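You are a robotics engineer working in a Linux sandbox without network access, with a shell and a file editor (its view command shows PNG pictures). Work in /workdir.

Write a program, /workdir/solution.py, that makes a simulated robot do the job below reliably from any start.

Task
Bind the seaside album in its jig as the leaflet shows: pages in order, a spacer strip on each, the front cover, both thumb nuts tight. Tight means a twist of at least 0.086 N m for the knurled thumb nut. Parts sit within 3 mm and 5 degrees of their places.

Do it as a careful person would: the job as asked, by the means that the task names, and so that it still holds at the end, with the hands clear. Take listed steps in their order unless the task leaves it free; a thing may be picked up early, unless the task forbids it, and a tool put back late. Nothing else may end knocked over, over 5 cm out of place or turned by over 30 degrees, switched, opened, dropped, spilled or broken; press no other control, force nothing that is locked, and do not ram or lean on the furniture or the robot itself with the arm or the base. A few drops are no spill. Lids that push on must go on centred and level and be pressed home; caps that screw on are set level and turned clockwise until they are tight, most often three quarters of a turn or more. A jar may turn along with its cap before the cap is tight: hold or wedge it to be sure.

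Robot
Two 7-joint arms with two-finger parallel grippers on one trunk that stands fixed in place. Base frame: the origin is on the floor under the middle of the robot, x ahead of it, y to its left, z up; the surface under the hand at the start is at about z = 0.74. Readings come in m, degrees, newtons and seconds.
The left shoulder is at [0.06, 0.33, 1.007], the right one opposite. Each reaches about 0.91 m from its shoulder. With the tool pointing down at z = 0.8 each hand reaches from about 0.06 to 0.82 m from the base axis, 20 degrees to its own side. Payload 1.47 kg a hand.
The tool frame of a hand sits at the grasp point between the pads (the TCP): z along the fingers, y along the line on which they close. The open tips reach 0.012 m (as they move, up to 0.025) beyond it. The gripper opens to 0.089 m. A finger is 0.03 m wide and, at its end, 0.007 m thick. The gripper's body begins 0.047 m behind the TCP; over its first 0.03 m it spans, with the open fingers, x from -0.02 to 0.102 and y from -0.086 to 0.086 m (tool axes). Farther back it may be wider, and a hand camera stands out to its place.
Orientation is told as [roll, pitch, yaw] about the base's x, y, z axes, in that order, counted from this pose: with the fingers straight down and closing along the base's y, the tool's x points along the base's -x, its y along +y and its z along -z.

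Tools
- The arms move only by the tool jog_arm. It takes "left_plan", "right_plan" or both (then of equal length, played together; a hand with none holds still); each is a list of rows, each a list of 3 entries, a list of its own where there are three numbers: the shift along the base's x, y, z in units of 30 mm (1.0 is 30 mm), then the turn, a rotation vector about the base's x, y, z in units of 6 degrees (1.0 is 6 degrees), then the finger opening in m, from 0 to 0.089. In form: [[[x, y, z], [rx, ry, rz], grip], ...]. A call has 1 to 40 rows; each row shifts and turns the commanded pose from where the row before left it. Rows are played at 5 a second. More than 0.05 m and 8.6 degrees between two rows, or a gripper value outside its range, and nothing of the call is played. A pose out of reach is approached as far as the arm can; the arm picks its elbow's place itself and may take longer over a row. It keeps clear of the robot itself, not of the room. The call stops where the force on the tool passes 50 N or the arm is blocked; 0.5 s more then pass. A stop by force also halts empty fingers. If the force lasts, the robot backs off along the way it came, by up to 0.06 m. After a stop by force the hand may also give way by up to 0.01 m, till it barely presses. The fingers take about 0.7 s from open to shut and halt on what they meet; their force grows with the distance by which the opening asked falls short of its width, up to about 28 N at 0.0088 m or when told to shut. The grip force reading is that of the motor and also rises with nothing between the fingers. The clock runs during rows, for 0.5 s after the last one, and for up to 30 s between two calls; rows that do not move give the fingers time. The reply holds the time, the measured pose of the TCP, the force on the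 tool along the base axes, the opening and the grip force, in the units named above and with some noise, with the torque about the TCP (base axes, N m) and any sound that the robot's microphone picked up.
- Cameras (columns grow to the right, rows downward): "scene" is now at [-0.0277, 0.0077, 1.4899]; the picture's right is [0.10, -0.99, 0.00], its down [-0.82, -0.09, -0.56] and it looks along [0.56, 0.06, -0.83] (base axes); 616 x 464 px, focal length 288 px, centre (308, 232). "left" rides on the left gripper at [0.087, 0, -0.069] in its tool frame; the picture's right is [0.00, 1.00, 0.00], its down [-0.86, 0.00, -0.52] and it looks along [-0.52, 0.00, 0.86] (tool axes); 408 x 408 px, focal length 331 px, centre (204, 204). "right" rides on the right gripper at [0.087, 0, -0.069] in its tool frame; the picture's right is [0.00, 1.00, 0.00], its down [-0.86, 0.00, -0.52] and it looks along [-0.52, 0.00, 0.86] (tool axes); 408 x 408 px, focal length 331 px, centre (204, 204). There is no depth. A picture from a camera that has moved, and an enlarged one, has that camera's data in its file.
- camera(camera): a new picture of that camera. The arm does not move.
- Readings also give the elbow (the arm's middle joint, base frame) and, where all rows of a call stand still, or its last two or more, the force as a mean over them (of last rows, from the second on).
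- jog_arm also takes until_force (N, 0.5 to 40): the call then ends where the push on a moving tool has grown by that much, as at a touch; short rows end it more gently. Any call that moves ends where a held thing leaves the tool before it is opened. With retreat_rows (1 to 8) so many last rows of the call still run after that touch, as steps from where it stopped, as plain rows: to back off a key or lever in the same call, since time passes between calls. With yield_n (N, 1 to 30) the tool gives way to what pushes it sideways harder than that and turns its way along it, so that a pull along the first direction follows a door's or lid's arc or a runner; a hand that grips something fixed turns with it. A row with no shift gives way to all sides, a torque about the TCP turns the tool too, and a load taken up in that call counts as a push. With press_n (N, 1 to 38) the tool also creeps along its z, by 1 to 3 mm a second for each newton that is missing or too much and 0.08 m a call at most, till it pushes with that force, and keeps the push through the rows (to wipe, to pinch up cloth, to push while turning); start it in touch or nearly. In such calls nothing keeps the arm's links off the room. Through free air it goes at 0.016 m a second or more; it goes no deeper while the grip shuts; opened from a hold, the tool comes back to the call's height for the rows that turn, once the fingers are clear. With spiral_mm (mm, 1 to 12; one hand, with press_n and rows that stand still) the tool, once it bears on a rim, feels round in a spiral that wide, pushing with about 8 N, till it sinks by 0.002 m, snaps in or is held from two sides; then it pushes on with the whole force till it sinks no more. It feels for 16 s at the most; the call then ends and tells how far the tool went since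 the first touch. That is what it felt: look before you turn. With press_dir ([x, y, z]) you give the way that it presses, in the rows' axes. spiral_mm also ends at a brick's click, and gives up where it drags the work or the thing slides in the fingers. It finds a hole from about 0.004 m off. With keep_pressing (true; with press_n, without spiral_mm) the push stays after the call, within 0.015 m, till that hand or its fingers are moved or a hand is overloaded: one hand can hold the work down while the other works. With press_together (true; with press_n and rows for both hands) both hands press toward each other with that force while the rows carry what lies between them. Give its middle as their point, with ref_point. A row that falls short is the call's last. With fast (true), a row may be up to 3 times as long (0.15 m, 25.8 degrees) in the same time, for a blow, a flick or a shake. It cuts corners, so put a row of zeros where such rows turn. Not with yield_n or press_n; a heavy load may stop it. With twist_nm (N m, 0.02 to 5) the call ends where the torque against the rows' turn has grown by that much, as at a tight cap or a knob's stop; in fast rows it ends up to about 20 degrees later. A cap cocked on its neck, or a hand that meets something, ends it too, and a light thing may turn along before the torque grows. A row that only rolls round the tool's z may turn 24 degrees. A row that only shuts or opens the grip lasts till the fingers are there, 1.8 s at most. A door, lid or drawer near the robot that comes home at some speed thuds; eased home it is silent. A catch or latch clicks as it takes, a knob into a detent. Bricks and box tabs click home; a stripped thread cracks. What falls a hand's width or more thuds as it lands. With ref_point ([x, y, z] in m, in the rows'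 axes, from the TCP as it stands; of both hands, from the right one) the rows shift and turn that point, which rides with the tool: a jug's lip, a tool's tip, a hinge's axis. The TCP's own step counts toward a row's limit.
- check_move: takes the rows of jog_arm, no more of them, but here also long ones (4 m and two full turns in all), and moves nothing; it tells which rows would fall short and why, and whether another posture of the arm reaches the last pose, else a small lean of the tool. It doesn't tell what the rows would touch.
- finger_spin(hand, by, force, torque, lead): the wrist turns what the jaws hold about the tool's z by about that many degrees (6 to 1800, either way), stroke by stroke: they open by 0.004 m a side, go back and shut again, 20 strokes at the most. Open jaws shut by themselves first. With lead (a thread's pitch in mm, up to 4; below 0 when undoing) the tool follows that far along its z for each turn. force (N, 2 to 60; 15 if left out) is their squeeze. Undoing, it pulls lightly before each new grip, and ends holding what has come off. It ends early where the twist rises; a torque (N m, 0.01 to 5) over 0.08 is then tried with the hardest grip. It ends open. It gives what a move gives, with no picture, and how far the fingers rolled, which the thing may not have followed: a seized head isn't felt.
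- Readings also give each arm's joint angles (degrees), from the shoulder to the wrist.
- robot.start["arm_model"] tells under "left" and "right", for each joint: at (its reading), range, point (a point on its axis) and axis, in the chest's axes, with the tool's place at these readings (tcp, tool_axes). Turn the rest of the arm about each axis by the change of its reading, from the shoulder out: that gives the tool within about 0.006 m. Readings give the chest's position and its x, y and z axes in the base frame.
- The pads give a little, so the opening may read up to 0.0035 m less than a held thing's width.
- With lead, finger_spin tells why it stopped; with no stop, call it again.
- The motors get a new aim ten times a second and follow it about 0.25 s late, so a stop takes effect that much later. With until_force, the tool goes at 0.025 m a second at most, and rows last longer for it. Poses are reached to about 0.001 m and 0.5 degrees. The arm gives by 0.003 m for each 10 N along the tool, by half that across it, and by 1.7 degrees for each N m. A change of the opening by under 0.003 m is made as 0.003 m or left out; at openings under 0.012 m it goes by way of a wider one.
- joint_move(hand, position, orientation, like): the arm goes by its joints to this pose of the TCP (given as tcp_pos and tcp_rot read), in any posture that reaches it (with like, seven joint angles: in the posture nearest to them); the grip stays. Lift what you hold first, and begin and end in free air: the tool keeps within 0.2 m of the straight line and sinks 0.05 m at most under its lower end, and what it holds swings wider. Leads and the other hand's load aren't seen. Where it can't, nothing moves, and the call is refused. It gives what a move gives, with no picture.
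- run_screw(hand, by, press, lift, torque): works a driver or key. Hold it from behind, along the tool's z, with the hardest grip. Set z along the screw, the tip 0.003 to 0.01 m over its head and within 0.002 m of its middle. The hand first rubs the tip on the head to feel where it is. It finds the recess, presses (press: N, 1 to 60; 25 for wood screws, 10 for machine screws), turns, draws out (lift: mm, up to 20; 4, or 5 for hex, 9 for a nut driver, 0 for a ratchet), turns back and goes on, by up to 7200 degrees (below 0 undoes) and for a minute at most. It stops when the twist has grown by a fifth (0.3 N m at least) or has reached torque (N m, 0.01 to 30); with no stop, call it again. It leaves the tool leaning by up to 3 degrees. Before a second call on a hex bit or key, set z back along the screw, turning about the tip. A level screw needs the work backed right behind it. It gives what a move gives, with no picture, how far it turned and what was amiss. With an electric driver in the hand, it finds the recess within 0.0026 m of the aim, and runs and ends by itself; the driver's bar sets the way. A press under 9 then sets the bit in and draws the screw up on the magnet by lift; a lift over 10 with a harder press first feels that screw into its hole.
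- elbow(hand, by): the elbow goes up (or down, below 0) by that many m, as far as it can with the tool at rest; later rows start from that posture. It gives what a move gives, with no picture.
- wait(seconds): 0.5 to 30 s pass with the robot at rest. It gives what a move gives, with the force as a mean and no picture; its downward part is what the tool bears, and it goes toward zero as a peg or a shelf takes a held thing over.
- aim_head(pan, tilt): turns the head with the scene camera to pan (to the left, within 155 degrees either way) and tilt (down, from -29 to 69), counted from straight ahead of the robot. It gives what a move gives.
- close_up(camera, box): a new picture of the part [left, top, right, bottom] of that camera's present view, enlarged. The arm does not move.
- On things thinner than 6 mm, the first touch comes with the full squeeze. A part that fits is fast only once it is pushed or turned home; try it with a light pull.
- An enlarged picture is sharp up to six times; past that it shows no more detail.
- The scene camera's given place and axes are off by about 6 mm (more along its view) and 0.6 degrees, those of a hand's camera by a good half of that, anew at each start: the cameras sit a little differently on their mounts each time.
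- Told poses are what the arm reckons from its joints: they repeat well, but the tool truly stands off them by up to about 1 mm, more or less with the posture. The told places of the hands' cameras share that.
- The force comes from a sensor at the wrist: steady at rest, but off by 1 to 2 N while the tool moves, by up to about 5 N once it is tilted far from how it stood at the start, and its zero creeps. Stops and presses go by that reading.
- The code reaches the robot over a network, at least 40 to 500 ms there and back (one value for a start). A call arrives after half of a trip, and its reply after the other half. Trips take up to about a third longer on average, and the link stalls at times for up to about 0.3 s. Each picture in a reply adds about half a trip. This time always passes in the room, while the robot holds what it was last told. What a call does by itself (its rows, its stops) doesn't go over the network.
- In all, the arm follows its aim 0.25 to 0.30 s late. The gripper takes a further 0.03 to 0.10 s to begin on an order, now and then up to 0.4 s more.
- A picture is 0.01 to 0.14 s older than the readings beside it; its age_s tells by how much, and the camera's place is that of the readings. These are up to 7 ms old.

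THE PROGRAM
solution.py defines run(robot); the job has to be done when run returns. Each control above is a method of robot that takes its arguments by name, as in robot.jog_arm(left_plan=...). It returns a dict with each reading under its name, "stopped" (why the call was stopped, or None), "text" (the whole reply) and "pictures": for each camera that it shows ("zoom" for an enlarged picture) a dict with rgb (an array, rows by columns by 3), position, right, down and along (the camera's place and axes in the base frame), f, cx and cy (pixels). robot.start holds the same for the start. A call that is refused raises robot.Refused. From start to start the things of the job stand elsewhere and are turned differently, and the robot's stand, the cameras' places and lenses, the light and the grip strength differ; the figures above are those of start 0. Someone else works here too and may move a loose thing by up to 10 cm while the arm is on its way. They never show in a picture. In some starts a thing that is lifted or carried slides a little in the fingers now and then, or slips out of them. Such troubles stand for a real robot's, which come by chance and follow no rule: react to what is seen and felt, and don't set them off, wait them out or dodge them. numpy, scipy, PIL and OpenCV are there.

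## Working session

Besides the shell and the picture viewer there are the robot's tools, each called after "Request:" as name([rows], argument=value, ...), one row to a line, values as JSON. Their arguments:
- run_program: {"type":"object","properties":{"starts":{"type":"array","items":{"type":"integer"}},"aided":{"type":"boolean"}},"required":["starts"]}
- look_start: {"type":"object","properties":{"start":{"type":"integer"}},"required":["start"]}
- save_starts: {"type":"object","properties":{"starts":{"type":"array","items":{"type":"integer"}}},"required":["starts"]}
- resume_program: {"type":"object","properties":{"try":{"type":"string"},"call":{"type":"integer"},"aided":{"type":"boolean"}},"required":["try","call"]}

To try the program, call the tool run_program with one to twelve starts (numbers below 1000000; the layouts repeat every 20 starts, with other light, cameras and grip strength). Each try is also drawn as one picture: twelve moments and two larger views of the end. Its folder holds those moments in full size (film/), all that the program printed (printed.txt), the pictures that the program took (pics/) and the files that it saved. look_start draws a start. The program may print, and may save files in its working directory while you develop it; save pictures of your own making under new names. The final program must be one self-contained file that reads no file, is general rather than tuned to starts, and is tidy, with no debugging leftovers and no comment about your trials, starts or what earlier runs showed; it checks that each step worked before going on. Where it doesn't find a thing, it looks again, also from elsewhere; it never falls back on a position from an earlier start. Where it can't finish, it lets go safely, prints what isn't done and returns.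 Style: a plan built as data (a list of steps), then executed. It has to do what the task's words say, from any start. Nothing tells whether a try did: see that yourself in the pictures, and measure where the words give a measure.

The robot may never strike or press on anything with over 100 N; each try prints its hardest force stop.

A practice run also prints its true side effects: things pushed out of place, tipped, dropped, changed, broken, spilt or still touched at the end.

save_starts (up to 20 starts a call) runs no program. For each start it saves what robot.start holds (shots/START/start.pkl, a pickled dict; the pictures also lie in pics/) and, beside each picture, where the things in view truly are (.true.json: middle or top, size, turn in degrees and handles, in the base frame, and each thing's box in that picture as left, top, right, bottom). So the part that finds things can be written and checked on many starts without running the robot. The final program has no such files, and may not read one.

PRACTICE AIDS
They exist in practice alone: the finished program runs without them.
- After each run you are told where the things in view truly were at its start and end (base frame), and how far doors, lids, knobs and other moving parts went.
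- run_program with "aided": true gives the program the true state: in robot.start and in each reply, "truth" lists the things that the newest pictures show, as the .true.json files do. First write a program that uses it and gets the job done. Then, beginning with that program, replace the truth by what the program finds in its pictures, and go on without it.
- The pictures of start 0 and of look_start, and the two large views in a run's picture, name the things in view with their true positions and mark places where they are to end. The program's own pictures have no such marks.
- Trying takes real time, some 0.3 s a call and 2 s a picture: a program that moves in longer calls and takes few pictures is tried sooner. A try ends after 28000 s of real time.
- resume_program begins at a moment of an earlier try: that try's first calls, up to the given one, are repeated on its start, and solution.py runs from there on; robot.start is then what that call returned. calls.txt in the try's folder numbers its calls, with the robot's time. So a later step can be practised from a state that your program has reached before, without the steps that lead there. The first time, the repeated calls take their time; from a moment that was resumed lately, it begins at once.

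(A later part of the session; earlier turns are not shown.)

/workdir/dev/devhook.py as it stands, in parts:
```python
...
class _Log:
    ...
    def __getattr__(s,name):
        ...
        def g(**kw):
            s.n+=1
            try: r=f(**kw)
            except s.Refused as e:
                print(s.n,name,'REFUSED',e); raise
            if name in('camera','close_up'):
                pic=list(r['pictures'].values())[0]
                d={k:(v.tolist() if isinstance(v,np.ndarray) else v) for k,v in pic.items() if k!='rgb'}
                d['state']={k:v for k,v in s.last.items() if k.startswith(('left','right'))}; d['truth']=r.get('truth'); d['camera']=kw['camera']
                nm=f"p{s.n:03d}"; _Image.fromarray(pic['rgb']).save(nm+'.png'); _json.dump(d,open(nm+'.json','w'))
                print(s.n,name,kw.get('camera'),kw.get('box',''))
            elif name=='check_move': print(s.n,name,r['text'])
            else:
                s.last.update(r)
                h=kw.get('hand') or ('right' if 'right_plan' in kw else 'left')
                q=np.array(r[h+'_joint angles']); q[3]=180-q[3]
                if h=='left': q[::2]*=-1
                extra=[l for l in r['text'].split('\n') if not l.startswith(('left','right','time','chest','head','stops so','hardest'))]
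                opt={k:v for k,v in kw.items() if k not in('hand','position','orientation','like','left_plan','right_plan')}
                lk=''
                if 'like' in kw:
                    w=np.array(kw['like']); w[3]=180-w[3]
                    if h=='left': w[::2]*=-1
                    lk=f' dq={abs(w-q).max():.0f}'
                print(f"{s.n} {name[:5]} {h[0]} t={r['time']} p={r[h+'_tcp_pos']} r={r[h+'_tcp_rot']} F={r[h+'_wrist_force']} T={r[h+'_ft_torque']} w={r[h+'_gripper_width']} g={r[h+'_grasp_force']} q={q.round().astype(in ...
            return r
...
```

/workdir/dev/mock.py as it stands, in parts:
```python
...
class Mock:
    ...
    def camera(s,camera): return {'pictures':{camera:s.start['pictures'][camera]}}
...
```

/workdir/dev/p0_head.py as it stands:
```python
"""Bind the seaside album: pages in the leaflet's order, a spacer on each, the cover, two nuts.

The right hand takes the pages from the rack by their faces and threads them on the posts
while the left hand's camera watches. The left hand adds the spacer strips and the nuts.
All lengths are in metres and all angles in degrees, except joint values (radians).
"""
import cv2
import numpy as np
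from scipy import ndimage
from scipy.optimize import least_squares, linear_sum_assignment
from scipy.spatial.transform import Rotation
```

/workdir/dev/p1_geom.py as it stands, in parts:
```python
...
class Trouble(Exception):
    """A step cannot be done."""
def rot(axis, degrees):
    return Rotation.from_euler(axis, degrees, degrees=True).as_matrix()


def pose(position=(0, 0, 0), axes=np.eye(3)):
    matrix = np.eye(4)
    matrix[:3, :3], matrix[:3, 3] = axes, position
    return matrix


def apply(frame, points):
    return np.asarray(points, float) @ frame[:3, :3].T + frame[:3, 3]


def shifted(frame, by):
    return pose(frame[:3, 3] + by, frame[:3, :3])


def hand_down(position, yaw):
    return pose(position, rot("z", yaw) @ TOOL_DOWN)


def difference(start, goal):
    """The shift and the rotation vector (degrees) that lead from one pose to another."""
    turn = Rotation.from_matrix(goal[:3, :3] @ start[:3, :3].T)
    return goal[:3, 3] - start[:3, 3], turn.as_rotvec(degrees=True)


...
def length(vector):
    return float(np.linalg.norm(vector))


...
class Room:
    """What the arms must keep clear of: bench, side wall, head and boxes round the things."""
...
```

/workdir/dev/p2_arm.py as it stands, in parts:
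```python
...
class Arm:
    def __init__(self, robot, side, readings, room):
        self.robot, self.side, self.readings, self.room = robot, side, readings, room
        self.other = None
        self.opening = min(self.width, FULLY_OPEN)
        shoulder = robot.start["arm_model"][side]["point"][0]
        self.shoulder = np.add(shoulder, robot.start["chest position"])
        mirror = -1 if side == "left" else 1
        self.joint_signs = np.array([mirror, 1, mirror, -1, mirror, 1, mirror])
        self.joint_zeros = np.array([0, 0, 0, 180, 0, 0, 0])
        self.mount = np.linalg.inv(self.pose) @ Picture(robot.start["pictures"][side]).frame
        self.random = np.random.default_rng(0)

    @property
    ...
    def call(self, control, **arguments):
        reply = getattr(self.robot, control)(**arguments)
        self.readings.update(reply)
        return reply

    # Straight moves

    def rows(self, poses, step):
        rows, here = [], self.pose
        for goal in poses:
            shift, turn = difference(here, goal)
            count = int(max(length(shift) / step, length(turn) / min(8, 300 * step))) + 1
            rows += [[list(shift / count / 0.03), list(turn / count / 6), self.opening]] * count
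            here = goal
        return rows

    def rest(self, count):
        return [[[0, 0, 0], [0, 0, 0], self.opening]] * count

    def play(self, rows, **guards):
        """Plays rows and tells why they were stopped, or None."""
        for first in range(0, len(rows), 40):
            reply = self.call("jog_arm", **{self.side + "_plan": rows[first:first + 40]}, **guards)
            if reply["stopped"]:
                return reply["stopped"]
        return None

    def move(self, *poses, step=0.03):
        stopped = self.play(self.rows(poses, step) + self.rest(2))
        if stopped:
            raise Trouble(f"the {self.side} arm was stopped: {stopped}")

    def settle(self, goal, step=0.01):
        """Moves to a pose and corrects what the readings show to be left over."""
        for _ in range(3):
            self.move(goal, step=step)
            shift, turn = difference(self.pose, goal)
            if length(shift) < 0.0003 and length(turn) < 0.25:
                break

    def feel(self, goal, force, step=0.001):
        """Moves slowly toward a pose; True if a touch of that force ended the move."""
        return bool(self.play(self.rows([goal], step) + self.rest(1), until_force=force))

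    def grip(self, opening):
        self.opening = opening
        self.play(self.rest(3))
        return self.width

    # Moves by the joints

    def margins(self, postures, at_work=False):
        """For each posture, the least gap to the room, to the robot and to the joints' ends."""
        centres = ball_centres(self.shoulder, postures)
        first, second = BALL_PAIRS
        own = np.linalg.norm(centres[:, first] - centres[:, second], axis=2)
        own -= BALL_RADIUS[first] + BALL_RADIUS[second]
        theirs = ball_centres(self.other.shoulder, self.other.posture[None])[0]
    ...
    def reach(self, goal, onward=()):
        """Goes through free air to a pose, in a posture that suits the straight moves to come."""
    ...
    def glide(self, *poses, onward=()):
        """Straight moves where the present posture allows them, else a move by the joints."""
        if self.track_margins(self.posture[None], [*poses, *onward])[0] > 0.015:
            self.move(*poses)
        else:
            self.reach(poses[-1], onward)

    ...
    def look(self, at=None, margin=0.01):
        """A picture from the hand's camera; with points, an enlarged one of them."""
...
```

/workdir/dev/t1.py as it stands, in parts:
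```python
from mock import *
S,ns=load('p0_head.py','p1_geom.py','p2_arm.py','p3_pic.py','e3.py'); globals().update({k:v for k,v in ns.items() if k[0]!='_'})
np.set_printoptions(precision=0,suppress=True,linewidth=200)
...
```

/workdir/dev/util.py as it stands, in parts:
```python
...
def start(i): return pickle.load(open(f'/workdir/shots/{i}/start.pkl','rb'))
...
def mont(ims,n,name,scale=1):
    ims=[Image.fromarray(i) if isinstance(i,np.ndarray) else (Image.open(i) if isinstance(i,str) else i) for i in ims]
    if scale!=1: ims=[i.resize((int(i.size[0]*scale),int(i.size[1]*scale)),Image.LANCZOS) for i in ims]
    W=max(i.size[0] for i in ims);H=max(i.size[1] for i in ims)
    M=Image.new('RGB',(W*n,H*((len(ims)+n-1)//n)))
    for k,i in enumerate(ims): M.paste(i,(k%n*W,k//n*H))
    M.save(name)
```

```bash
cd /workdir/dev; python3 - <<'EOF'
s=open('p2_arm.py').read()
s=s.replace('''        self.random = np.random.default_rng(0)
''','''        self.aim = self.pose
        self.random = np.random.default_rng(0)
''')
s=s.replace('''        self.readings.update(reply)
        return reply
''','''        self.readings.update(reply)
        if control != "wait":
            self.aim = self.pose
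        return reply
''')
old=s[s.index('    def rows(self'):s.index('    # Moves by the joints')]
new='''    def rows(self, poses, step):
        rows, here = [], self.aim
        for goal in poses:
            shift, turn = difference(here, goal)
            count = int(max(length(shift) / step, length(turn) / min(8, 400 * step))) + 1
            rows += [[list(shift / count / 0.03), list(turn / count / 6), self.opening]] * count
            here = goal
        return rows

    def play(self, poses, step, rest, **guards):
        """Plays straight moves and then rows at rest; tells why they were stopped, or None."""
        goal = poses[-1] if poses else self.aim
        rows = self.rows(poses, step) + [[[0, 0, 0], [0, 0, 0], self.opening]] * rest
        for first in range(0, len(rows), 40):
            reply = self.call("jog_arm", **{self.side + "_plan": rows[first:first + 40]}, **guards)
            if reply["stopped"]:
                return reply["stopped"]
        shift, turn = difference(self.pose, goal)
        if length(shift) < 0.004 and length(turn) < 2:
            self.aim = goal
        return None

    def move(self, *poses, step=0.03):
        stopped = self.play(poses, step, 1)
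        if stopped:
            raise Trouble(f"the {self.side} arm was stopped: {stopped}")

    def feel(self, goal, force, step=0.001):
        """Moves slowly toward a pose; True if a touch of that force ended the move."""
        return bool(self.play([goal], step, 1, until_force=force))

    def grip(self, opening):
        self.opening = opening
        self.play([], 0, 2)
        return self.width

'''
s=s.replace(old,new)
open('p2_arm.py','w').write(s)
EOF
cat > e5.py <<'EOF'

BENCH_Z=.74
def grip_pose(phi,x,y):
    c,s=np.cos(np.radians(phi)),np.sin(np.radians(phi))
    return pose((x,y,0),np.array([[-c,0,s],[s,0,c],[0,1,0]]))
def setup(robot,J):
    rd=dict(robot.start); room=Room(J[1]-.665); B=pose([*J,0])
    room.boxes={'rack':(B,(-.066,-.32,0),(.066,-.12,.907)),'jig':(B,(-.066,-.085,0),(.066,.085,.81)),'leaf':(B,(.16,-.27,0),(.37,.27,1.01))}
    L,R=Arm(robot,'left',rd,room),Arm(robot,'right',rd,room); L.other,R.other=R,L
    return L,R,B
def tip(w): return .012+.055*(np.sqrt(1-(w/.11-.1487)**2)-.7644)
def page(L,R,B,off,k):
    cover=k==4
    half,zc=(.06,.828) if cover else (.057,.825)
    G=grip_pose(24,-half-.0105,.020)
    rack=B@pose((0,off,zc),rot('x',-90)); tilt=rot('x',-13)
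    held=lambda z,y=0: B@pose((0,.066+y,z),tilt)@pose((0,-.066,0))@G
    g=rack@G; pre=g@pose((0,0,-.04)); up=shifted(g,[0,0,.17])
    hover=held(.816); down=held(max(.801,.778+.005*k+.0065))
    out=shifted(down,[-.025,0,0])
    seq=[g,up,held(.92,-.01),hover,down,out]
    L.glide(B@hand_down((0,.12,.91),90))
    R.reach(shifted(pre,[0,0,.08]),[pre,*seq]); R.grip(.018); R.look()
    R.move(pre); R.look()
    R.feel(g,4,.005); R.grip(0); R.look()
    R.feel(shifted(g,[0,0,.03]),15,.005)
    R.move(up,held(.92,-.01),held(.85),hover,step=.025); R.look()
    posts=apply(B,[[-.035,.066,.816],[.035,.066,.816]]); L.look(posts)
    R.feel(down,3,.001); R.call('wait',seconds=.5); L.look(posts)
    R.grip(.008); R.look()
    R.move(out,step=.004); L.look(posts)
    R.move(shifted(out,[-.01,0,.06]))
    R.reach(B@hand_down((-.08,-.25,1.0),0)@pose((0,0,0),rot('y',-24)))
def strip(L,R,B,y,k):
    g=B@hand_down((.02,y,.761-.0015+tip(.02)),180)
    hold=lambda z: B@hand_down((0,.066,z-.0015+tip(.02)),180)
    L.glide(shifted(g,[0,0,.06])); L.grip(.034); L.look()
    L.feel(g,3,.005); L.look(); L.grip(.016); L.look()
    L.move(shifted(g,[0,0,.07]),hold(.83),hold(.813)); L.look()
    L.feel(hold(.778+.005*k+.005+.003),3,.001); L.look()
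    L.grip(.03); L.move(hold(.85)); L.look()
def nut(L,R,B,xy,px):
    g=hand_down((*xy,.749+.003+tip(.018)),180)
    hold=lambda z: B@hand_down((px,.066,z+.003+tip(.018)),180)
    L.glide(shifted(g,[0,0,.06])); L.grip(.04); L.look()
    L.feel(g,3,.005); L.look(); L.grip(.014); L.look()
    L.move(shifted(g,[0,0,.08]),hold(.83),hold(.813)); L.look()
    L.feel(hold(.803),3,.001); L.call('wait',seconds=.5); L.look()
    for i in range(2):
        L.call('finger_spin',hand='left',by=1800,lead=.8,torque=.12); L.look()
    L.opening=.04
    L.move(shifted(L.pose,[0,0,.06])); L.look()
def run(robot):
    T=robot.start['truth']
    J=[t for t in T if 'back cover' in t['name']][0]['centre'][:2]
    L,R,B=setup(robot,J)
    for k,off in enumerate((-.221,-.133,-.265,-.177)):
        page(L,R,B,off,k); strip(L,R,B,.14+.052*k,k)
    page(L,R,B,-.310,4)
    L.glide(B@hand_down((-.105,.2,.93),180))
    N=[t['centre'][:2] for t in robot.camera(camera='left')['truth'] if 'nut' in t['name']]
    nut(L,R,B,N[0],-.035)
EOF
cat p0_head.py p1_geom.py p2_arm.py p3_pic.py e5.py devhook.py > ../solution.py
```

```text
(no output)
```

Request:
run_program(starts=[14], aided=true)

```text
start 14: the program ran to its end; ended at 317 s after 193 calls; force stops 0; side effects: none; picture: runs/008_start14/film.png
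truly, at the start (base frame, m): whale album page middle [0.5, -0.19, 0.825], turned 90.0 degrees; spacer strip middle [0.52, 0.17, 0.762], turned -90.0 degrees; seahorse album page middle [0.5, -0.102, 0.825], turned 90.0 degrees; spacer strip middle [0.52, 0.222, 0.762], turned -90.0 degrees; octopus album page middle [0.5, -0.234, 0.825], turned 90.0 degrees; spacer strip middle [0.52, 0.274, 0.762], turned -90.0 degrees; compass album page middle [0.5, -0.146, 0.825], turned 90.0 degrees; spacer strip middle [0.52, 0.326, 0.762], turned -90.0 degrees; album front cover middle [0.5, -0.279, 0.828], turned 90.0 degrees; knurled thumb nut middle [0.424, 0.181, 0.755], turned -49.0 degrees; album back cover middle [0.5, 0.03, 0.792], turned -90.0 degrees; album project board middle [0.48, 0.03, 0.76], turned -90.0 degrees; album leaflet middle [0.763, 0.004, 0.873], turned -90.0 degrees
truly, at the end (base frame, m): whale album page middle [0.5, 0.031, 0.78], turned -90.0 degrees; seahorse album page middle [0.5, 0.031, 0.785], turned -90.0 degrees; octopus album page middle [0.5, 0.031, 0.79], turned -90.0 degrees; compass album page middle [0.499, 0.031, 0.794], turned -90.0 degrees; spacer strip middle [0.499, 0.097, 0.796], turned -90.0 degrees; album front cover middle [0.411, 0.054, 0.78], turned -87.0 degrees; knurled thumb nut middle [0.475, 0.089, 0.806], turned 50.0 degrees; album back cover middle [0.5, 0.031, 0.792], turned -90.0 degrees; album project board middle [0.48, 0.03, 0.76], turned -90.0 degrees; album leaflet middle [0.763, 0.004, 0.873], turned -90.0 degrees
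=[0.4, 0.5, 180.0] F=[0.5, 0.1, 0.3] T=[0.0, 0.08, 0.01] w=0.0301 g=0.0 q=[1, -22, -17, 36, -8, 56, -10]   
175 camera left 
176 jog_a l t=279.4 p=[0.4244, 0.1802, 0.836] r=[0.3, 0.2, 179.9] F=[0.4, -0.3, 0.3] T=[0.04, 0.07, 0.0] w=0.0301 g=0.0 q=[0, -2, -23, 37, -2, 38, -21]   
177 jog_a l t=280.8 p=[0.4244, 0.1805, 0.836] r=[0.3, 0.2, 180.0] F=[0.2, 0.0, 0.3] T=[0.0, 0.04, 0.01] w=0.04 g=0.1 q=[0, -2, -23, 37, -2, 38, -21]   
178 camera left 
179 jog_a l t=284.5 p=[0.424, 0.1801, 0.7764] r=[0.3, 0.2, 180.0] F=[0.3, 0.2, 0.3] T=[-0.02, 0.05, 0.01] w=0.04 g=0.0 q=[0, 8, -22, 35, 6, 27, -26] {'until_force': 3}  
180 camera left 
181 jog_a l t=286.2 p=[0.424, 0.1802, 0.7765] r=[0.3, 0.2, 180.0] F=[0.1, 0.0, 0.1] T=[0.0, 0.03, 0.01] w=0.0184 g=18.5 q=[0, 8, -22, 35, 6, 27, -26]   
182 camera left 
183 jog_a l t=289.1 p=[0.4654, 0.0955, 0.8406] r=[0.3, 0.2, 179.9] F=[0.4, 0.0, 0.0] T=[0.0, 0.07, 0.0] w=0.0184 g=18.7 q=[-5, 11, -26, 52, 7, 42, -35]   
184 camera left 
185 jog_a l t=291.1 p=[0.4653, 0.0957, 0.8396] r=[0.3, 0.2, 180.0] F=[0.2, -0.2, 0.0] T=[0.04, 0.05, 0.01] w=0.0184 g=18.7 q=[-5, 11, -25, 52, 7, 42, -35] {'until_force': 3} STOP stopped in row 5 (left hand): the force on the tool changed by as much as was asked; the commanded pose now lies on the row's line, as far along as the tool got ["stopped in row 5 (left hand): the force on the tool changed by as much as was asked; the commanded pose now lies on the row's line, as far along as the tool got"]
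186 wait l t=292.2 p=[0.4654, 0.0956, 0.8397] r=[0.3, 0.2, 180.0] F=[0.3, -0.2, -0.2] T=[0.03, 0.05, 0.01] w=0.0184 g=18.8 q=[-5, 11, -25, 52, 7, 42, -35] {'seconds': 0.5}  
187 camera left 
188 finge l t=312.5 p=[0.4659, 0.0958, 0.8385] r=[0.0, 0.5, 140.1] F=[0.2, 0.2, 1.1] T=[-0.04, 0.03, 0.0] w=0.0 g=19.4 q=[-4, 11, -27, 52, 7, 42, 5] {'by': 1800, 'lead': 0.8, 'torque': 0.12} STOP the grip shut on nothing ['fingers rolled: 220.0', 'strokes: 2', 'stopped: the grip shut on nothing']
189 camera left 
190 finge l t=315.0 p=[0.4662, 0.0957, 0.8386] r=[0.0, 0.5, 140.1] F=[0.1, 0.2, 0.5] T=[-0.02, 0.03, 0.01] w=0.0 g=19.9 q=[-4, 11, -27, 52, 7, 42, 5] {'by': 1800, 'lead': 0.8, 'torque': 0.12} STOP the jaws are shut, and hold nothing ['fingers rolled: 0.0', 'strokes: 0', 'stopped: the jaws are shut, and hold nothing']
191 camera left 
192 jog_a l t=316.9 p=[0.4656, 0.0952, 0.8981] r=[0.0, 0.5, 140.1] F=[0.4, 0.0, 0.0] T=[0.0, 0.07, 0.0] w=0.04 g=0.0 q=[-3, 5, -28, 56, 3, 51, 8]   
193 camera left 
cpu 10.0
```

```bash
cd /workdir; grep -v "camera\|close_up" runs/008_start14/printed.txt | sed 's/ T=\[[^]]*\]//; s/\["stopped.*//' | cut -c1-210 | sed -n '1,32p;88,125p'
```

```text
1 jog_a l t=3.3 p=[0.5003, 0.1503, 0.9099] r=[0.1, -0.1, 89.8] F=[0.2, -0.1, -0.1] w=0.0888 g=0.1 q=[-6, 5, -17, 59, 2, 54, 66]   
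2 joint r t=7.2 p=[0.4414, 0.0465, 1.4417] r=[-100.9, 6.3, 149.1] F=[-0.1, -2.0, -1.0] w=0.0888 g=0.0 q=[119, -37, -42, 72, 61, -18, -4] dq=2   
3 joint r t=9.9 p=[0.4158, -0.1912, 0.9213] r=[-0.2, -24.2, -0.2] F=[1.0, -1.1, 0.6] w=0.0888 g=0.0 q=[124, -30, -73, 45, 118, -55, 88] dq=4   
4 jog_a r t=11.6 p=[0.416, -0.1909, 0.9215] r=[-0.2, -24.1, 0.0] F=[1.0, -1.0, 0.7] w=0.0176 g=0.1 q=[124, -30, -73, 45, 118, -55, 88]   
6 jog_a r t=13.5 p=[0.4168, -0.191, 0.8414] r=[0.3, -23.6, 0.2] F=[0.7, -0.9, 0.6] w=0.0176 g=0.0 q=[138, -23, -93, 37, 108, -40, 101]   
8 jog_a r t=16.4 p=[0.4313, -0.191, 0.8065] r=[0.3, -23.7, 0.2] F=[0.9, -0.9, 1.0] w=0.0176 g=0.0 q=[150, -26, -107, 36, 96, -39, 111] {'until_force': 4} STOP stopped in row 9 (right hand): the force on the too
9 jog_a r t=17.8 p=[0.4317, -0.1921, 0.8062] r=[0.0, -23.7, 0.1] F=[1.1, -3.5, 0.9] w=0.0024 g=19.9 q=[150, -27, -107, 36, 96, -40, 111]   
11 jog_a r t=20.2 p=[0.4328, -0.1901, 0.8348] r=[-0.1, -24.0, 0.2] F=[0.6, -0.8, 0.2] w=0.0019 g=20.2 q=[144, -25, -100, 39, 105, -41, 102] {'until_force': 15}  
12 jog_a r t=25.4 p=[0.4324, 0.0514, 0.8251] r=[78.1, -5.2, -23.5] F=[0.3, -1.1, -1.8] w=0.0019 g=20.2 q=[92, 36, -53, 34, 156, 79, 115]   
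15 jog_a r t=28.2 p=[0.4323, 0.0516, 0.8205] r=[78.1, -5.2, -23.4] F=[-0.1, -1.1, -1.3] w=0.0019 g=20.5 q=[91, 37, -52, 35, 156, 80, 115] {'until_force': 3} STOP stopped in row 7 (right hand): the force on the 
16 wait l t=29.4 p=[0.5003, 0.1501, 0.9101] r=[0.1, -0.1, 89.8] F=[-0.1, -0.1, -0.2] w=0.0888 g=0.1 q=[-6, 5, -17, 59, 2, 54, 67] {'seconds': 0.5}  
18 jog_a r t=31.5 p=[0.4324, 0.0515, 0.8205] r=[78.1, -5.2, -23.5] F=[0.5, -1.3, -1.8] w=0.008 g=0.2 q=[91, 37, -52, 35, 156, 80, 115]   
20 jog_a r t=34.1 p=[0.4084, 0.05, 0.8112] r=[78.1, -5.2, -23.5] F=[0.4, -1.0, -1.5] w=0.008 g=0.0 q=[92, 36, -50, 32, 159, 81, 112]   
22 jog_a r t=36.0 p=[0.3984, 0.0506, 0.8716] r=[78.1, -5.2, -23.5] F=[0.4, -1.2, -1.7] w=0.008 g=0.0 q=[102, 19, -62, 28, 152, 68, 109]   
23 joint r t=38.0 p=[0.257, 0.107, 1.0804] r=[73.7, -65.2, 26.7] F=[-1.1, -0.2, -3.0] w=0.008 g=0.2 q=[99, -30, -45, 34, 99, 38, 70] dq=4   
24 joint r t=40.7 p=[0.4199, -0.2192, 1.0003] r=[0.0, -24.1, 0.0] F=[0.7, -0.9, 0.3] w=0.008 g=0.1 q=[79, -14, -44, 58, 150, -51, 50] dq=0   
25 jog_a l t=44.1 p=[0.5207, 0.1706, 0.8438] r=[0.1, -0.3, 179.8] F=[0.0, -0.2, 0.1] w=0.0888 g=0.1 q=[-11, 13, -8, 58, 2, 45, -20]   
26 jog_a l t=45.8 p=[0.5207, 0.1706, 0.8439] r=[0.1, -0.3, 179.8] F=[0.1, 0.1, 0.0] w=0.0336 g=0.0 q=[-11, 13, -8, 58, 2, 45, -20]   
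28 jog_a l t=49.5 p=[0.5206, 0.1707, 0.7837] r=[0.1, -0.3, 179.8] F=[0.1, -0.2, 0.2] w=0.0336 g=0.0 q=[-12, 20, -7, 56, 4, 36, -22] {'until_force': 3}  
30 jog_a l t=51.4 p=[0.5205, 0.1706, 0.7838] r=[0.1, -0.3, 179.8] F=[0.3, -0.1, 0.2] w=0.02 g=17.6 q=[-12, 20, -7, 56, 4, 36, -22]   
32 jog_a l t=54.0 p=[0.5006, 0.0961, 0.8363] r=[0.1, -0.3, 179.8] F=[0.3, -0.2, -0.2] w=0.02 g=18.0 q=[-17, 16, -11, 60, 4, 44, -30]   
34 jog_a l t=60.7 p=[0.5003, 0.0961, 0.8096] r=[0.1, -0.3, 179.8] F=[0.2, 0.0, 0.4] w=0.02 g=18.4 q=[-18, 19, -11, 59, 5, 41, -31] {'until_force': 3}  
36 jog_a l t=62.4 p=[0.5004, 0.096, 0.8087] r=[0.1, -0.3, 179.8] F=[0.0, -0.2, 0.3] w=0.0301 g=0.0 q=[-18, 19, -11, 59, 5, 40, -31]   
37 jog_a l t=63.9 p=[0.5003, 0.0964, 0.8728] r=[0.1, -0.3, 179.8] F=[0.1, -0.1, 0.0] w=0.0301 g=0.0 q=[-17, 12, -11, 62, 3, 50, -30]   
39 jog_a l t=67.6 p=[0.5008, 0.1508, 0.9095] r=[-0.1, 0.1, 89.9] F=[0.3, -0.5, 0.0] w=0.0301 g=0.1 q=[-7, 5, -16, 59, 2, 54, 67]   
40 joint r t=70.2 p=[0.4161, -0.1029, 0.9216] r=[0.2, -23.9, -0.2] F=[0.9, -0.6, 0.5] w=0.008 g=0.1 q=[154, -33, -91, 56, 115, -62, 97] dq=1   
41 jog_a r t=71.5 p=[0.4164, -0.1033, 0.9213] r=[0.2, -23.9, -0.1] F=[0.5, -0.6, 0.8] w=0.0179 g=0.0 q=[154, -33, -91, 56, 115, -62, 97]   
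43 jog_a r t=73.4 p=[0.4162, -0.1029, 0.8414] r=[0.0, -24.1, 0.4] F=[0.7, -0.7, 0.3] w=0.0179 g=0.1 q=[165, -34, -105, 48, 103, -54, 111]   
45 jog_a r t=76.4 p=[0.4323, -0.1023, 0.8062] r=[0.0, -24.3, 0.3] F=[0.6, -0.8, 4.3] w=0.0179 g=0.0 q=[170, -39, -112, 48, 95, -53, 116] {'until_force': 4}  
46 jog_a r t=77.8 p=[0.4324, -0.104, 0.806] r=[-0.3, -24.5, 0.2] F=[1.7, -3.0, 3.0] w=0.0019 g=20.7 q=[170, -39, -113, 48, 95, -53, 116]   
48 jog_a r t=80.5 p=[0.4324, -0.1033, 0.8344] r=[-0.2, -23.9, 0.3] F=[0.8, -0.8, 0.1] w=0.0019 g=20.5 q=[166, -37, -107, 51, 101, -54, 109] {'until_force': 15}  
49 jog_a r t=85.6 p=[0.4323, 0.0505, 0.8252] r=[78.0, -5.5, -23.3] F=[0.4, -0.8, -1.5] w=0.0019 g=19.8 q=[84, 32, -47, 35, 153, 77, 110]   
138 jog_a l t=223.6 p=[0.5197, 0.3261, 0.8436] r=[-0.2, 0.1, -179.9] F=[0.0, -0.4, 0.1] w=0.0339 g=0.1 q=[1, 8, -2, 51, 1, 43, -1]   
140 jog_a l t=227.3 p=[0.5198, 0.326, 0.7834] r=[-0.2, 0.1, -179.9] F=[0.0, -0.3, 0.0] w=0.0339 g=0.0 q=[1, 16, -2, 49, 1, 33, -2] {'until_force': 3}  
142 jog_a l t=229.3 p=[0.5198, 0.326, 0.7834] r=[-0.2, 0.1, -179.9] F=[0.1, -0.3, 0.2] w=0.02 g=17.9 q=[1, 16, -2, 49, 1, 33, -2]   
144 jog_a l t=233.0 p=[0.4995, 0.0956, 0.8354] r=[-0.2, 0.1, -179.9] F=[0.0, 0.0, 0.0] w=0.02 g=18.7 q=[-16, 16, -12, 59, 5, 44, -32]   
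146 jog_a l t=235.4 p=[0.4998, 0.0958, 0.8315] r=[-0.2, 0.1, -179.9] F=[0.2, 0.0, -0.1] w=0.02 g=17.7 q=[-16, 16, -12, 59, 5, 43, -32] {'until_force': 3} STOP stopped in row 7 (left hand): the force on the tool
148 jog_a l t=237.3 p=[0.4999, 0.0958, 0.8316] r=[-0.2, 0.1, -179.9] F=[0.2, -0.2, 0.0] w=0.0301 g=0.0 q=[-16, 16, -12, 59, 5, 43, -32]   
149 jog_a l t=238.7 p=[0.5001, 0.096, 0.8737] r=[-0.2, 0.1, -179.9] F=[0.1, 0.1, 0.3] w=0.0301 g=0.1 q=[-16, 12, -13, 61, 4, 50, -31]   
151 jog_a l t=242.4 p=[0.5, 0.1494, 0.9094] r=[0.2, 0.3, 90.1] F=[0.0, 0.1, 0.3] w=0.0301 g=0.1 q=[-6, 5, -17, 59, 1, 54, 67]   
152 joint r t=244.2 p=[0.4134, -0.28, 0.9241] r=[0.2, -23.8, -0.1] F=[0.7, -0.7, 1.1] w=0.008 g=0.1 q=[100, -38, -62, 38, 117, -55, 75] dq=4   
153 jog_a r t=245.5 p=[0.4134, -0.2801, 0.9242] r=[0.2, -23.8, -0.1] F=[0.6, -0.7, 1.2] w=0.0179 g=0.0 q=[99, -38, -62, 38, 117, -55, 75]   
155 jog_a r t=247.4 p=[0.4127, -0.2805, 0.8454] r=[-0.3, -24.3, 0.0] F=[0.7, -1.0, 0.9] w=0.0179 g=0.1 q=[104, -25, -73, 29, 106, -37, 90]   
157 jog_a r t=250.3 p=[0.4271, -0.2792, 0.811] r=[-0.3, -24.4, 0.1] F=[0.5, -0.9, 1.3] w=0.0179 g=0.1 q=[120, -16, -92, 28, 97, -26, 102] {'until_force': 4} STOP stopped in row 9 (right hand): the force on the 
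158 jog_a r t=251.6 p=[0.427, -0.28, 0.8113] r=[-0.4, -24.4, 0.0] F=[-0.4, -3.3, 1.2] w=0.0032 g=21.1 q=[120, -16, -92, 28, 97, -26, 102]   
160 jog_a r t=254.1 p=[0.4294, -0.2805, 0.8381] r=[0.1, -23.9, -0.1] F=[0.9, -0.8, 0.4] w=0.0029 g=21.2 q=[111, -23, -82, 32, 107, -34, 88] {'until_force': 15}  
161 jog_a r t=259.9 p=[0.4298, 0.0508, 0.8258] r=[78.3, -5.2, -23.3] F=[0.5, -1.0, -1.4] w=0.0032 g=20.9 q=[157, -39, -126, 40, 141, 48, 70]   
164 jog_a r t=262.7 p=[0.43, 0.0507, 0.8217] r=[78.6, -5.2, -23.3] F=[0.4, -1.1, -0.9] w=0.0029 g=20.8 q=[157, -40, -127, 40, 141, 48, 69] {'until_force': 3} STOP stopped in row 7 (right hand): the force on the
165 wait l t=263.9 p=[0.5, 0.1494, 0.9093] r=[0.2, 0.3, 90.2] F=[0.1, -0.1, 0.3] w=0.0301 g=0.0 q=[-6, 5, -17, 59, 1, 54, 67] {'seconds': 0.5}  
167 jog_a r t=265.4 p=[0.4299, 0.0507, 0.8217] r=[78.2, -5.3, -23.3] F=[0.4, -1.3, -1.3] w=0.0083 g=1.4 q=[157, -40, -127, 40, 141, 48, 69]   
169 jog_a r t=268.1 p=[0.4041, 0.0518, 0.8145] r=[77.6, -5.1, -23.3] F=[0.4, -1.3, -1.5] w=0.0083 g=0.6 q=[157, -40, -126, 37, 144, 49, 66]   
171 jog_a r t=269.9 p=[0.3946, 0.0515, 0.8744] r=[77.5, -5.1, -23.3] F=[0.4, -1.4, -1.4] w=0.008 g=0.2 q=[147, -26, -111, 33, 148, 46, 76]   
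172 joint r t=272.0 p=[0.2422, 0.1631, 1.1313] r=[69.5, -30.3, 7.4] F=[-0.4, -0.2, -2.2] w=0.008 g=0.1 q=[132, -32, -56, 59, 158, -7, 53] dq=5   
173 joint r t=273.9 p=[0.4196, -0.2204, 0.9991] r=[0.0, -24.1, 0.1] F=[0.6, -0.5, 1.0] w=0.008 g=0.0 q=[90, -18, -51, 56, 144, -53, 56] dq=4   
174 jog_a l t=277.3 p=[0.3955, 0.2299, 0.9298] r=[0.4, 0.5, 180.0] F=[0.5, 0.1, 0.3] w=0.0301 g=0.0 q=[1, -22, -17, 36, -8, 56, -10]   
176 jog_a l t=279.4 p=[0.4244, 0.1802, 0.836] r=[0.3, 0.2, 179.9] F=[0.4, -0.3, 0.3] w=0.0301 g=0.0 q=[0, -2, -23, 37, -2, 38, -21]   
177 jog_a l t=280.8 p=[0.4244, 0.1805, 0.836] r=[0.3, 0.2, 180.0] F=[0.2, 0.0, 0.3] w=0.04 g=0.1 q=[0, -2, -23, 37, -2, 38, -21]   
179 jog_a l t=284.5 p=[0.424, 0.1801, 0.7764] r=[0.3, 0.2, 180.0] F=[0.3, 0.2, 0.3] w=0.04 g=0.0 q=[0, 8, -22, 35, 6, 27, -26] {'until_force': 3}  
181 jog_a l t=286.2 p=[0.424, 0.1802, 0.7765] r=[0.3, 0.2, 180.0] F=[0.1, 0.0, 0.1] w=0.0184 g=18.5 q=[0, 8, -22, 35, 6, 27, -26]   
183 jog_a l t=289.1 p=[0.4654, 0.0955, 0.8406] r=[0.3, 0.2, 179.9] F=[0.4, 0.0, 0.0] w=0.0184 g=18.7 q=[-5, 11, -26, 52, 7, 42, -35]   
185 jog_a l t=291.1 p=[0.4653, 0.0957, 0.8396] r=[0.3, 0.2, 180.0] F=[0.2, -0.2, 0.0] w=0.0184 g=18.7 q=[-5, 11, -25, 52, 7, 42, -35] {'until_force': 3} STOP stopped in row 5 (left hand): the force on the tool 
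186 wait l t=292.2 p=[0.4654, 0.0956, 0.8397] r=[0.3, 0.2, 180.0] F=[0.3, -0.2, -0.2] w=0.0184 g=18.8 q=[-5, 11, -25, 52, 7, 42, -35] {'seconds': 0.5}  
188 finge l t=312.5 p=[0.4659, 0.0958, 0.8385] r=[0.0, 0.5, 140.1] F=[0.2, 0.2, 1.1] w=0.0 g=19.4 q=[-4, 11, -27, 52, 7, 42, 5] {'by': 1800, 'lead': 0.8, 'torque': 0.12} STOP the grip shut on nothing ['fingers 
190 finge l t=315.0 p=[0.4662, 0.0957, 0.8386] r=[0.0, 0.5, 140.1] F=[0.1, 0.2, 0.5] w=0.0 g=19.9 q=[-4, 11, -27, 52, 7, 42, 5] {'by': 1800, 'lead': 0.8, 'torque': 0.12} STOP the jaws are shut, and hold nothing
192 jog_a l t=316.9 p=[0.4656, 0.0952, 0.8981] r=[0.0, 0.5, 140.1] F=[0.4, 0.0, 0.0] w=0.04 g=0.0 q=[-3, 5, -28, 56, 3, 51, 8]   
cpu 10.0
```

View /workdir/runs/008_start14/film.png

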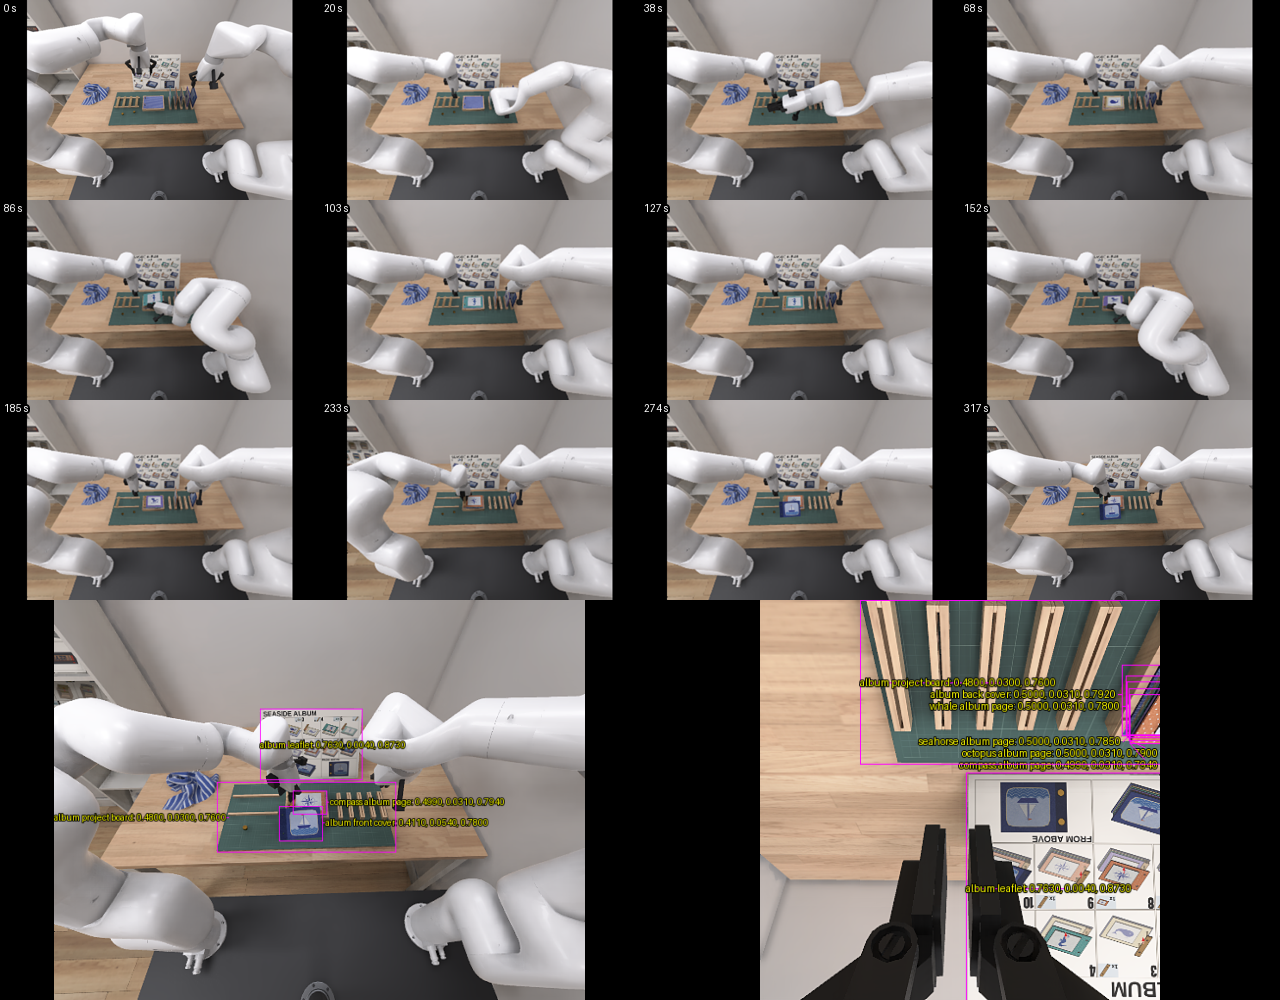

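```bash
cd /workdir/dev; python3 -c "
import util,glob
d='/workdir/runs/008_start14/'
util.mont([d+f'p{n:03d}.png' for n in (13,14,17,21,27,29,31,33,35,38,162,163,166,168,170,175,178,180,182,184,187,189,191,193)],6,'/workdir/view/b.png',0.8)
"
```

```text
(no output)
```

View /workdir/view/b.png

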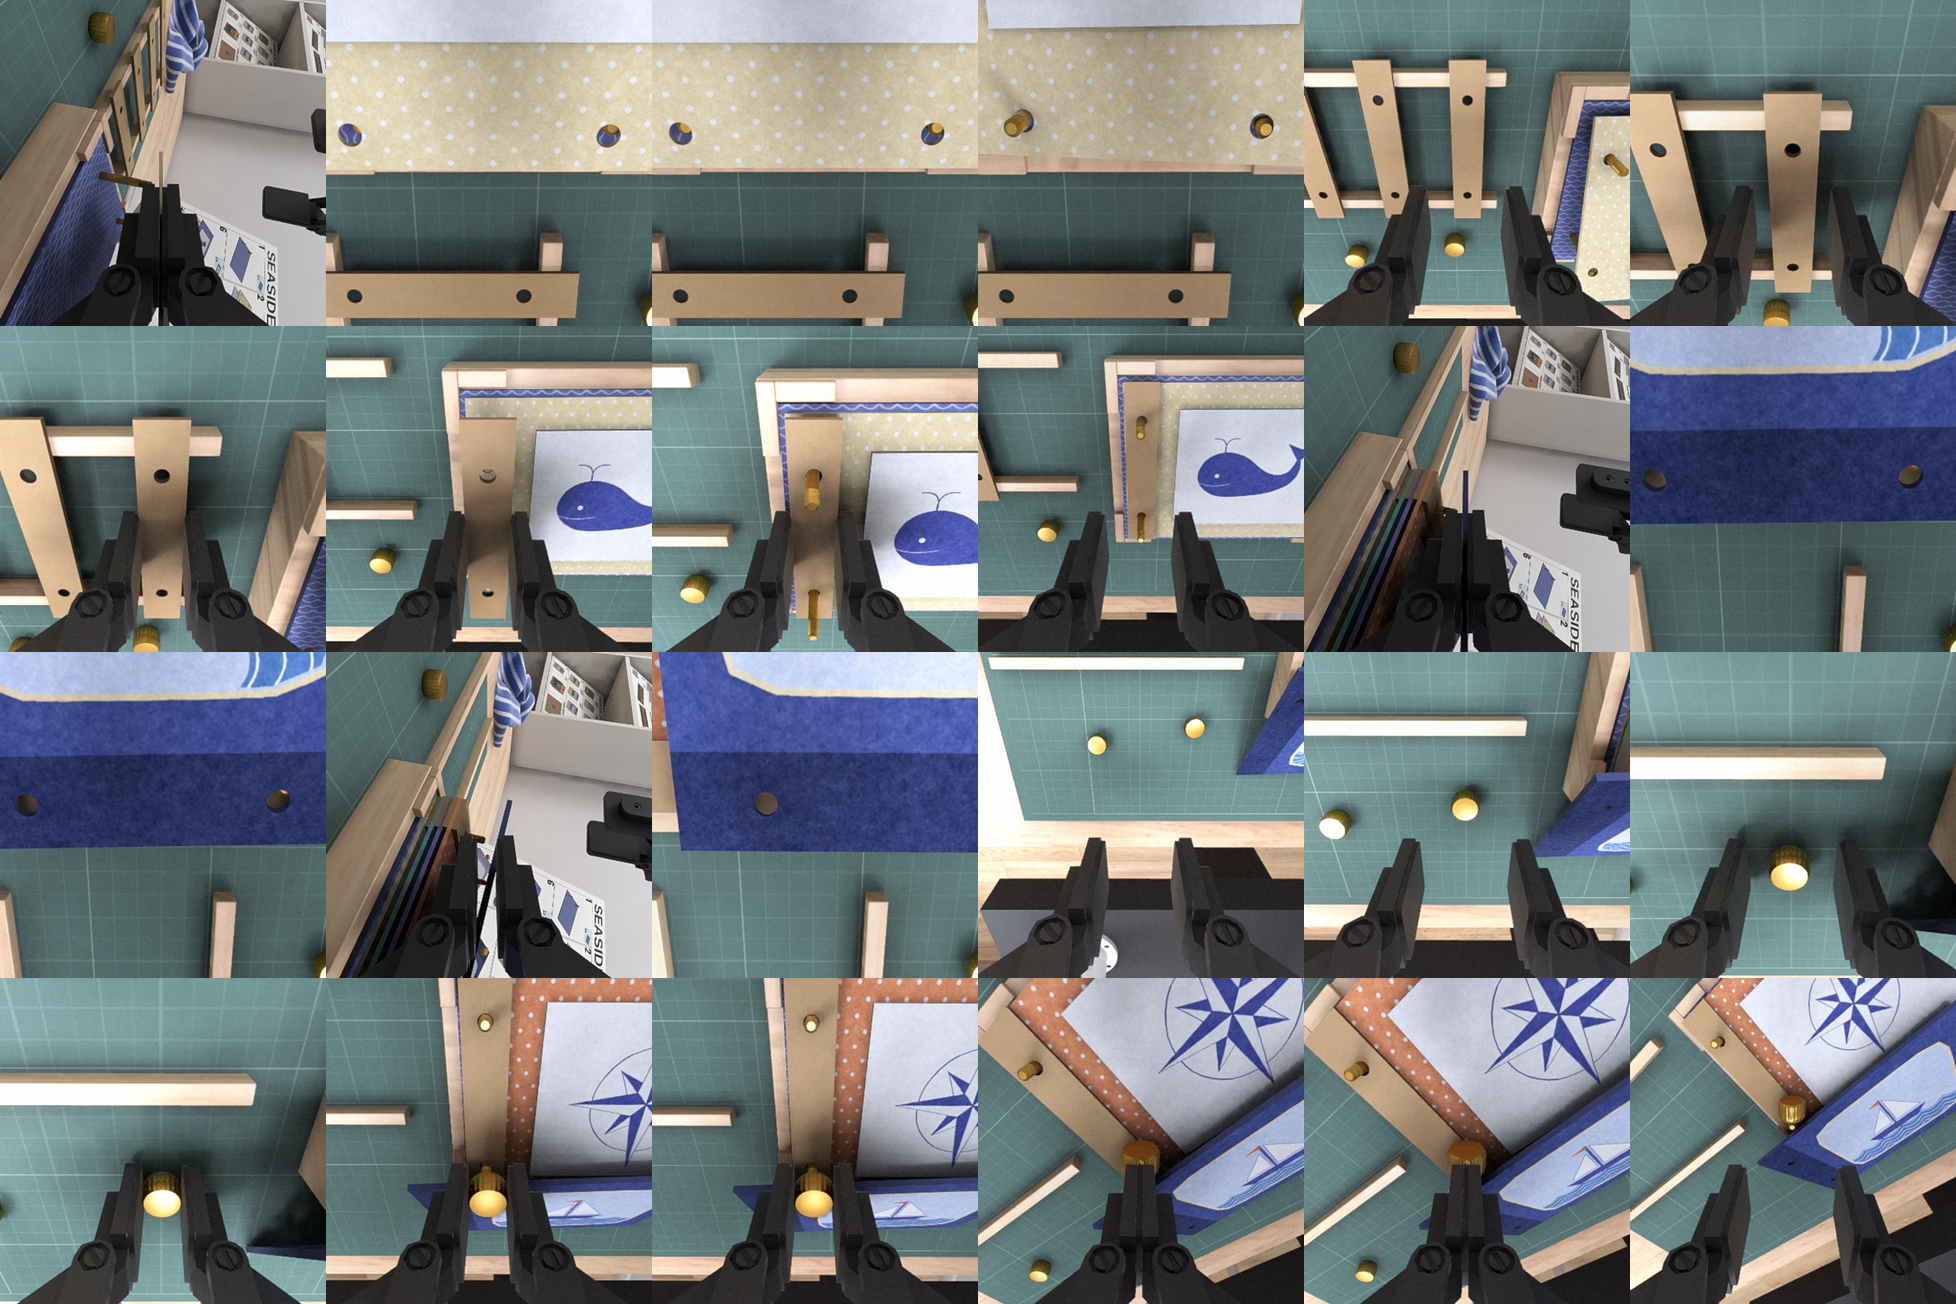

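```bash
cd /workdir/dev; sed -n '180,188p' ../runs/008_start14/calls.txt | cut -c1-200; python3 - <<'EOF'
s=open('e5.py').read()
s=s[:s.index('def run(robot)')]+'''
def run(robot):
    robot.start.update({k:v for k,v in robot.camera(camera='left').items() if k=='pictures'})
    print(robot.start.keys())
'''
open('e6.py','w').write(s)
EOF
cat p0_head.py p1_geom.py p2_arm.py p3_pic.py e6.py devhook.py > ../solution.py
```

```text
180 284.6 s camera
181 286.2 s jog_arm
182 286.4 s camera
183 289.1 s jog_arm
184 289.3 s camera
185 291.1 s jog_arm
186 292.2 s wait
187 292.4 s camera
188 312.5 s finger_spin
```

Request:
resume_program(try="008_start14", call=183, aided=true)

```text
start 14: the program ran to its end; ended at 289 s after 1 calls; force stops 0; side effects: album nut is still touched; picture: runs/009_start14/film.png
truly, at the start (base frame, m): whale album page middle [0.5, -0.19, 0.825], turned 90.0 degrees; spacer strip middle [0.52, 0.17, 0.762], turned -90.0 degrees; seahorse album page middle [0.5, -0.102, 0.825], turned 90.0 degrees; spacer strip middle [0.52, 0.222, 0.762], turned -90.0 degrees; octopus album page middle [0.5, -0.234, 0.825], turned 90.0 degrees; spacer strip middle [0.52, 0.274, 0.762], turned -90.0 degrees; compass album page middle [0.5, -0.146, 0.825], turned 90.0 degrees; spacer strip middle [0.52, 0.326, 0.762], turned -90.0 degrees; album front cover middle [0.5, -0.279, 0.828], turned 90.0 degrees; knurled thumb nut middle [0.424, 0.181, 0.755], turned -49.0 degrees; album back cover middle [0.5, 0.03, 0.792], turned -90.0 degrees; album project board middle [0.48, 0.03, 0.76], turned -90.0 degrees; album leaflet middle [0.763, 0.004, 0.873], turned -90.0 degrees
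truly, at the end (base frame, m): whale album page middle [0.501, 0.031, 0.78], turned -90.0 degrees; seahorse album page middle [0.5, 0.031, 0.785], turned -90.0 degrees; octopus album page middle [0.5, 0.031, 0.79], turned -90.0 degrees; compass album page middle [0.5, 0.031, 0.794], turned -90.0 degrees; spacer strip middle [0.5, 0.097, 0.796], turned -90.0 degrees; album front cover middle [0.415, 0.054, 0.781], turned -87.0 degrees; knurled thumb nut middle [0.465, 0.096, 0.82], turned -50.0 degrees; album back cover middle [0.5, 0.031, 0.792], turned -90.0 degrees; album project board middle [0.48, 0.03, 0.76], turned -90.0 degrees; album leaflet middle [0.763, 0.004, 0.873], turned -90.0 degrees
1 camera left 
dict_keys(['stopped', 'text', 'time', 'left_tcp_pos', 'left_tcp_rot', 'left_wrist_force', 'left_ft_torque', 'left_gripper_width', 'left_grasp_force', 'left_joint angles', 'left_elbow', 'right_tcp_pos', 'right_tcp_rot', 'right_wrist_force', 'right_ft_torque', 'right_gripper_width', 'right_grasp_force', 'right_joint angles', 'right_elbow', "left joints allow a turn about the tool's z of", 'chest position', 'chest axes', 'head pan, tilt', 'truth', 'pictures', 'arm_model'])
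cpu 0.1
```

```bash
cd /workdir/dev; python3 - <<'EOF'
s=open('e5.py').read()
s=s[:s.index('def run(robot)')]+'''
def run(robot):
    robot.start['pictures']={c:robot.camera(camera=c)['pictures'][c] for c in('left','right')}
    L,R,B=setup(robot,[.5,.03]); L.opening=.014
    P=L.pose
    L.move(shifted(P,[-.0005,.0013,0.003]))
    top=[.465,.097,.81]
    L.look([top],.012)
    L.feel(shifted(L.aim,[0,0,-.012]),6,.001); L.call('wait',seconds=.5); L.look([top],.012)
    r=L.call('jog_arm',left_plan=[[[0,0,0],[0,0,0],.014]]*10,press_n=8,spiral_mm=3); print(r['text']); L.look([top],.012)
    for i in range(3):
        r=L.call('finger_spin',hand='left',by=720,lead=.8,torque=.12); L.look([top],.012)
        print([ (t['centre'],t['yaw'],t['tilt']) for t in robot.camera(camera='left')['truth'] if 'nut' in t['name']])
'''
open('e6.py','w').write(s)
h=open('devhook.py').read()
h=h.replace("'stops so','hardest'","'stops so','hardest','stopped'").replace("('STOP '+str(r['stopped']))","('STOP '+str(r['stopped']).replace('the force on the tool changed by as much as was asked; the commanded pose now lies on the row\\'s line, as far along as the tool got','touch'))")
open('devhook.py','w').write(h)
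EOF
cat p0_head.py p1_geom.py p2_arm.py p3_pic.py e6.py devhook.py > ../solution.py
```

```text
(no output)
```

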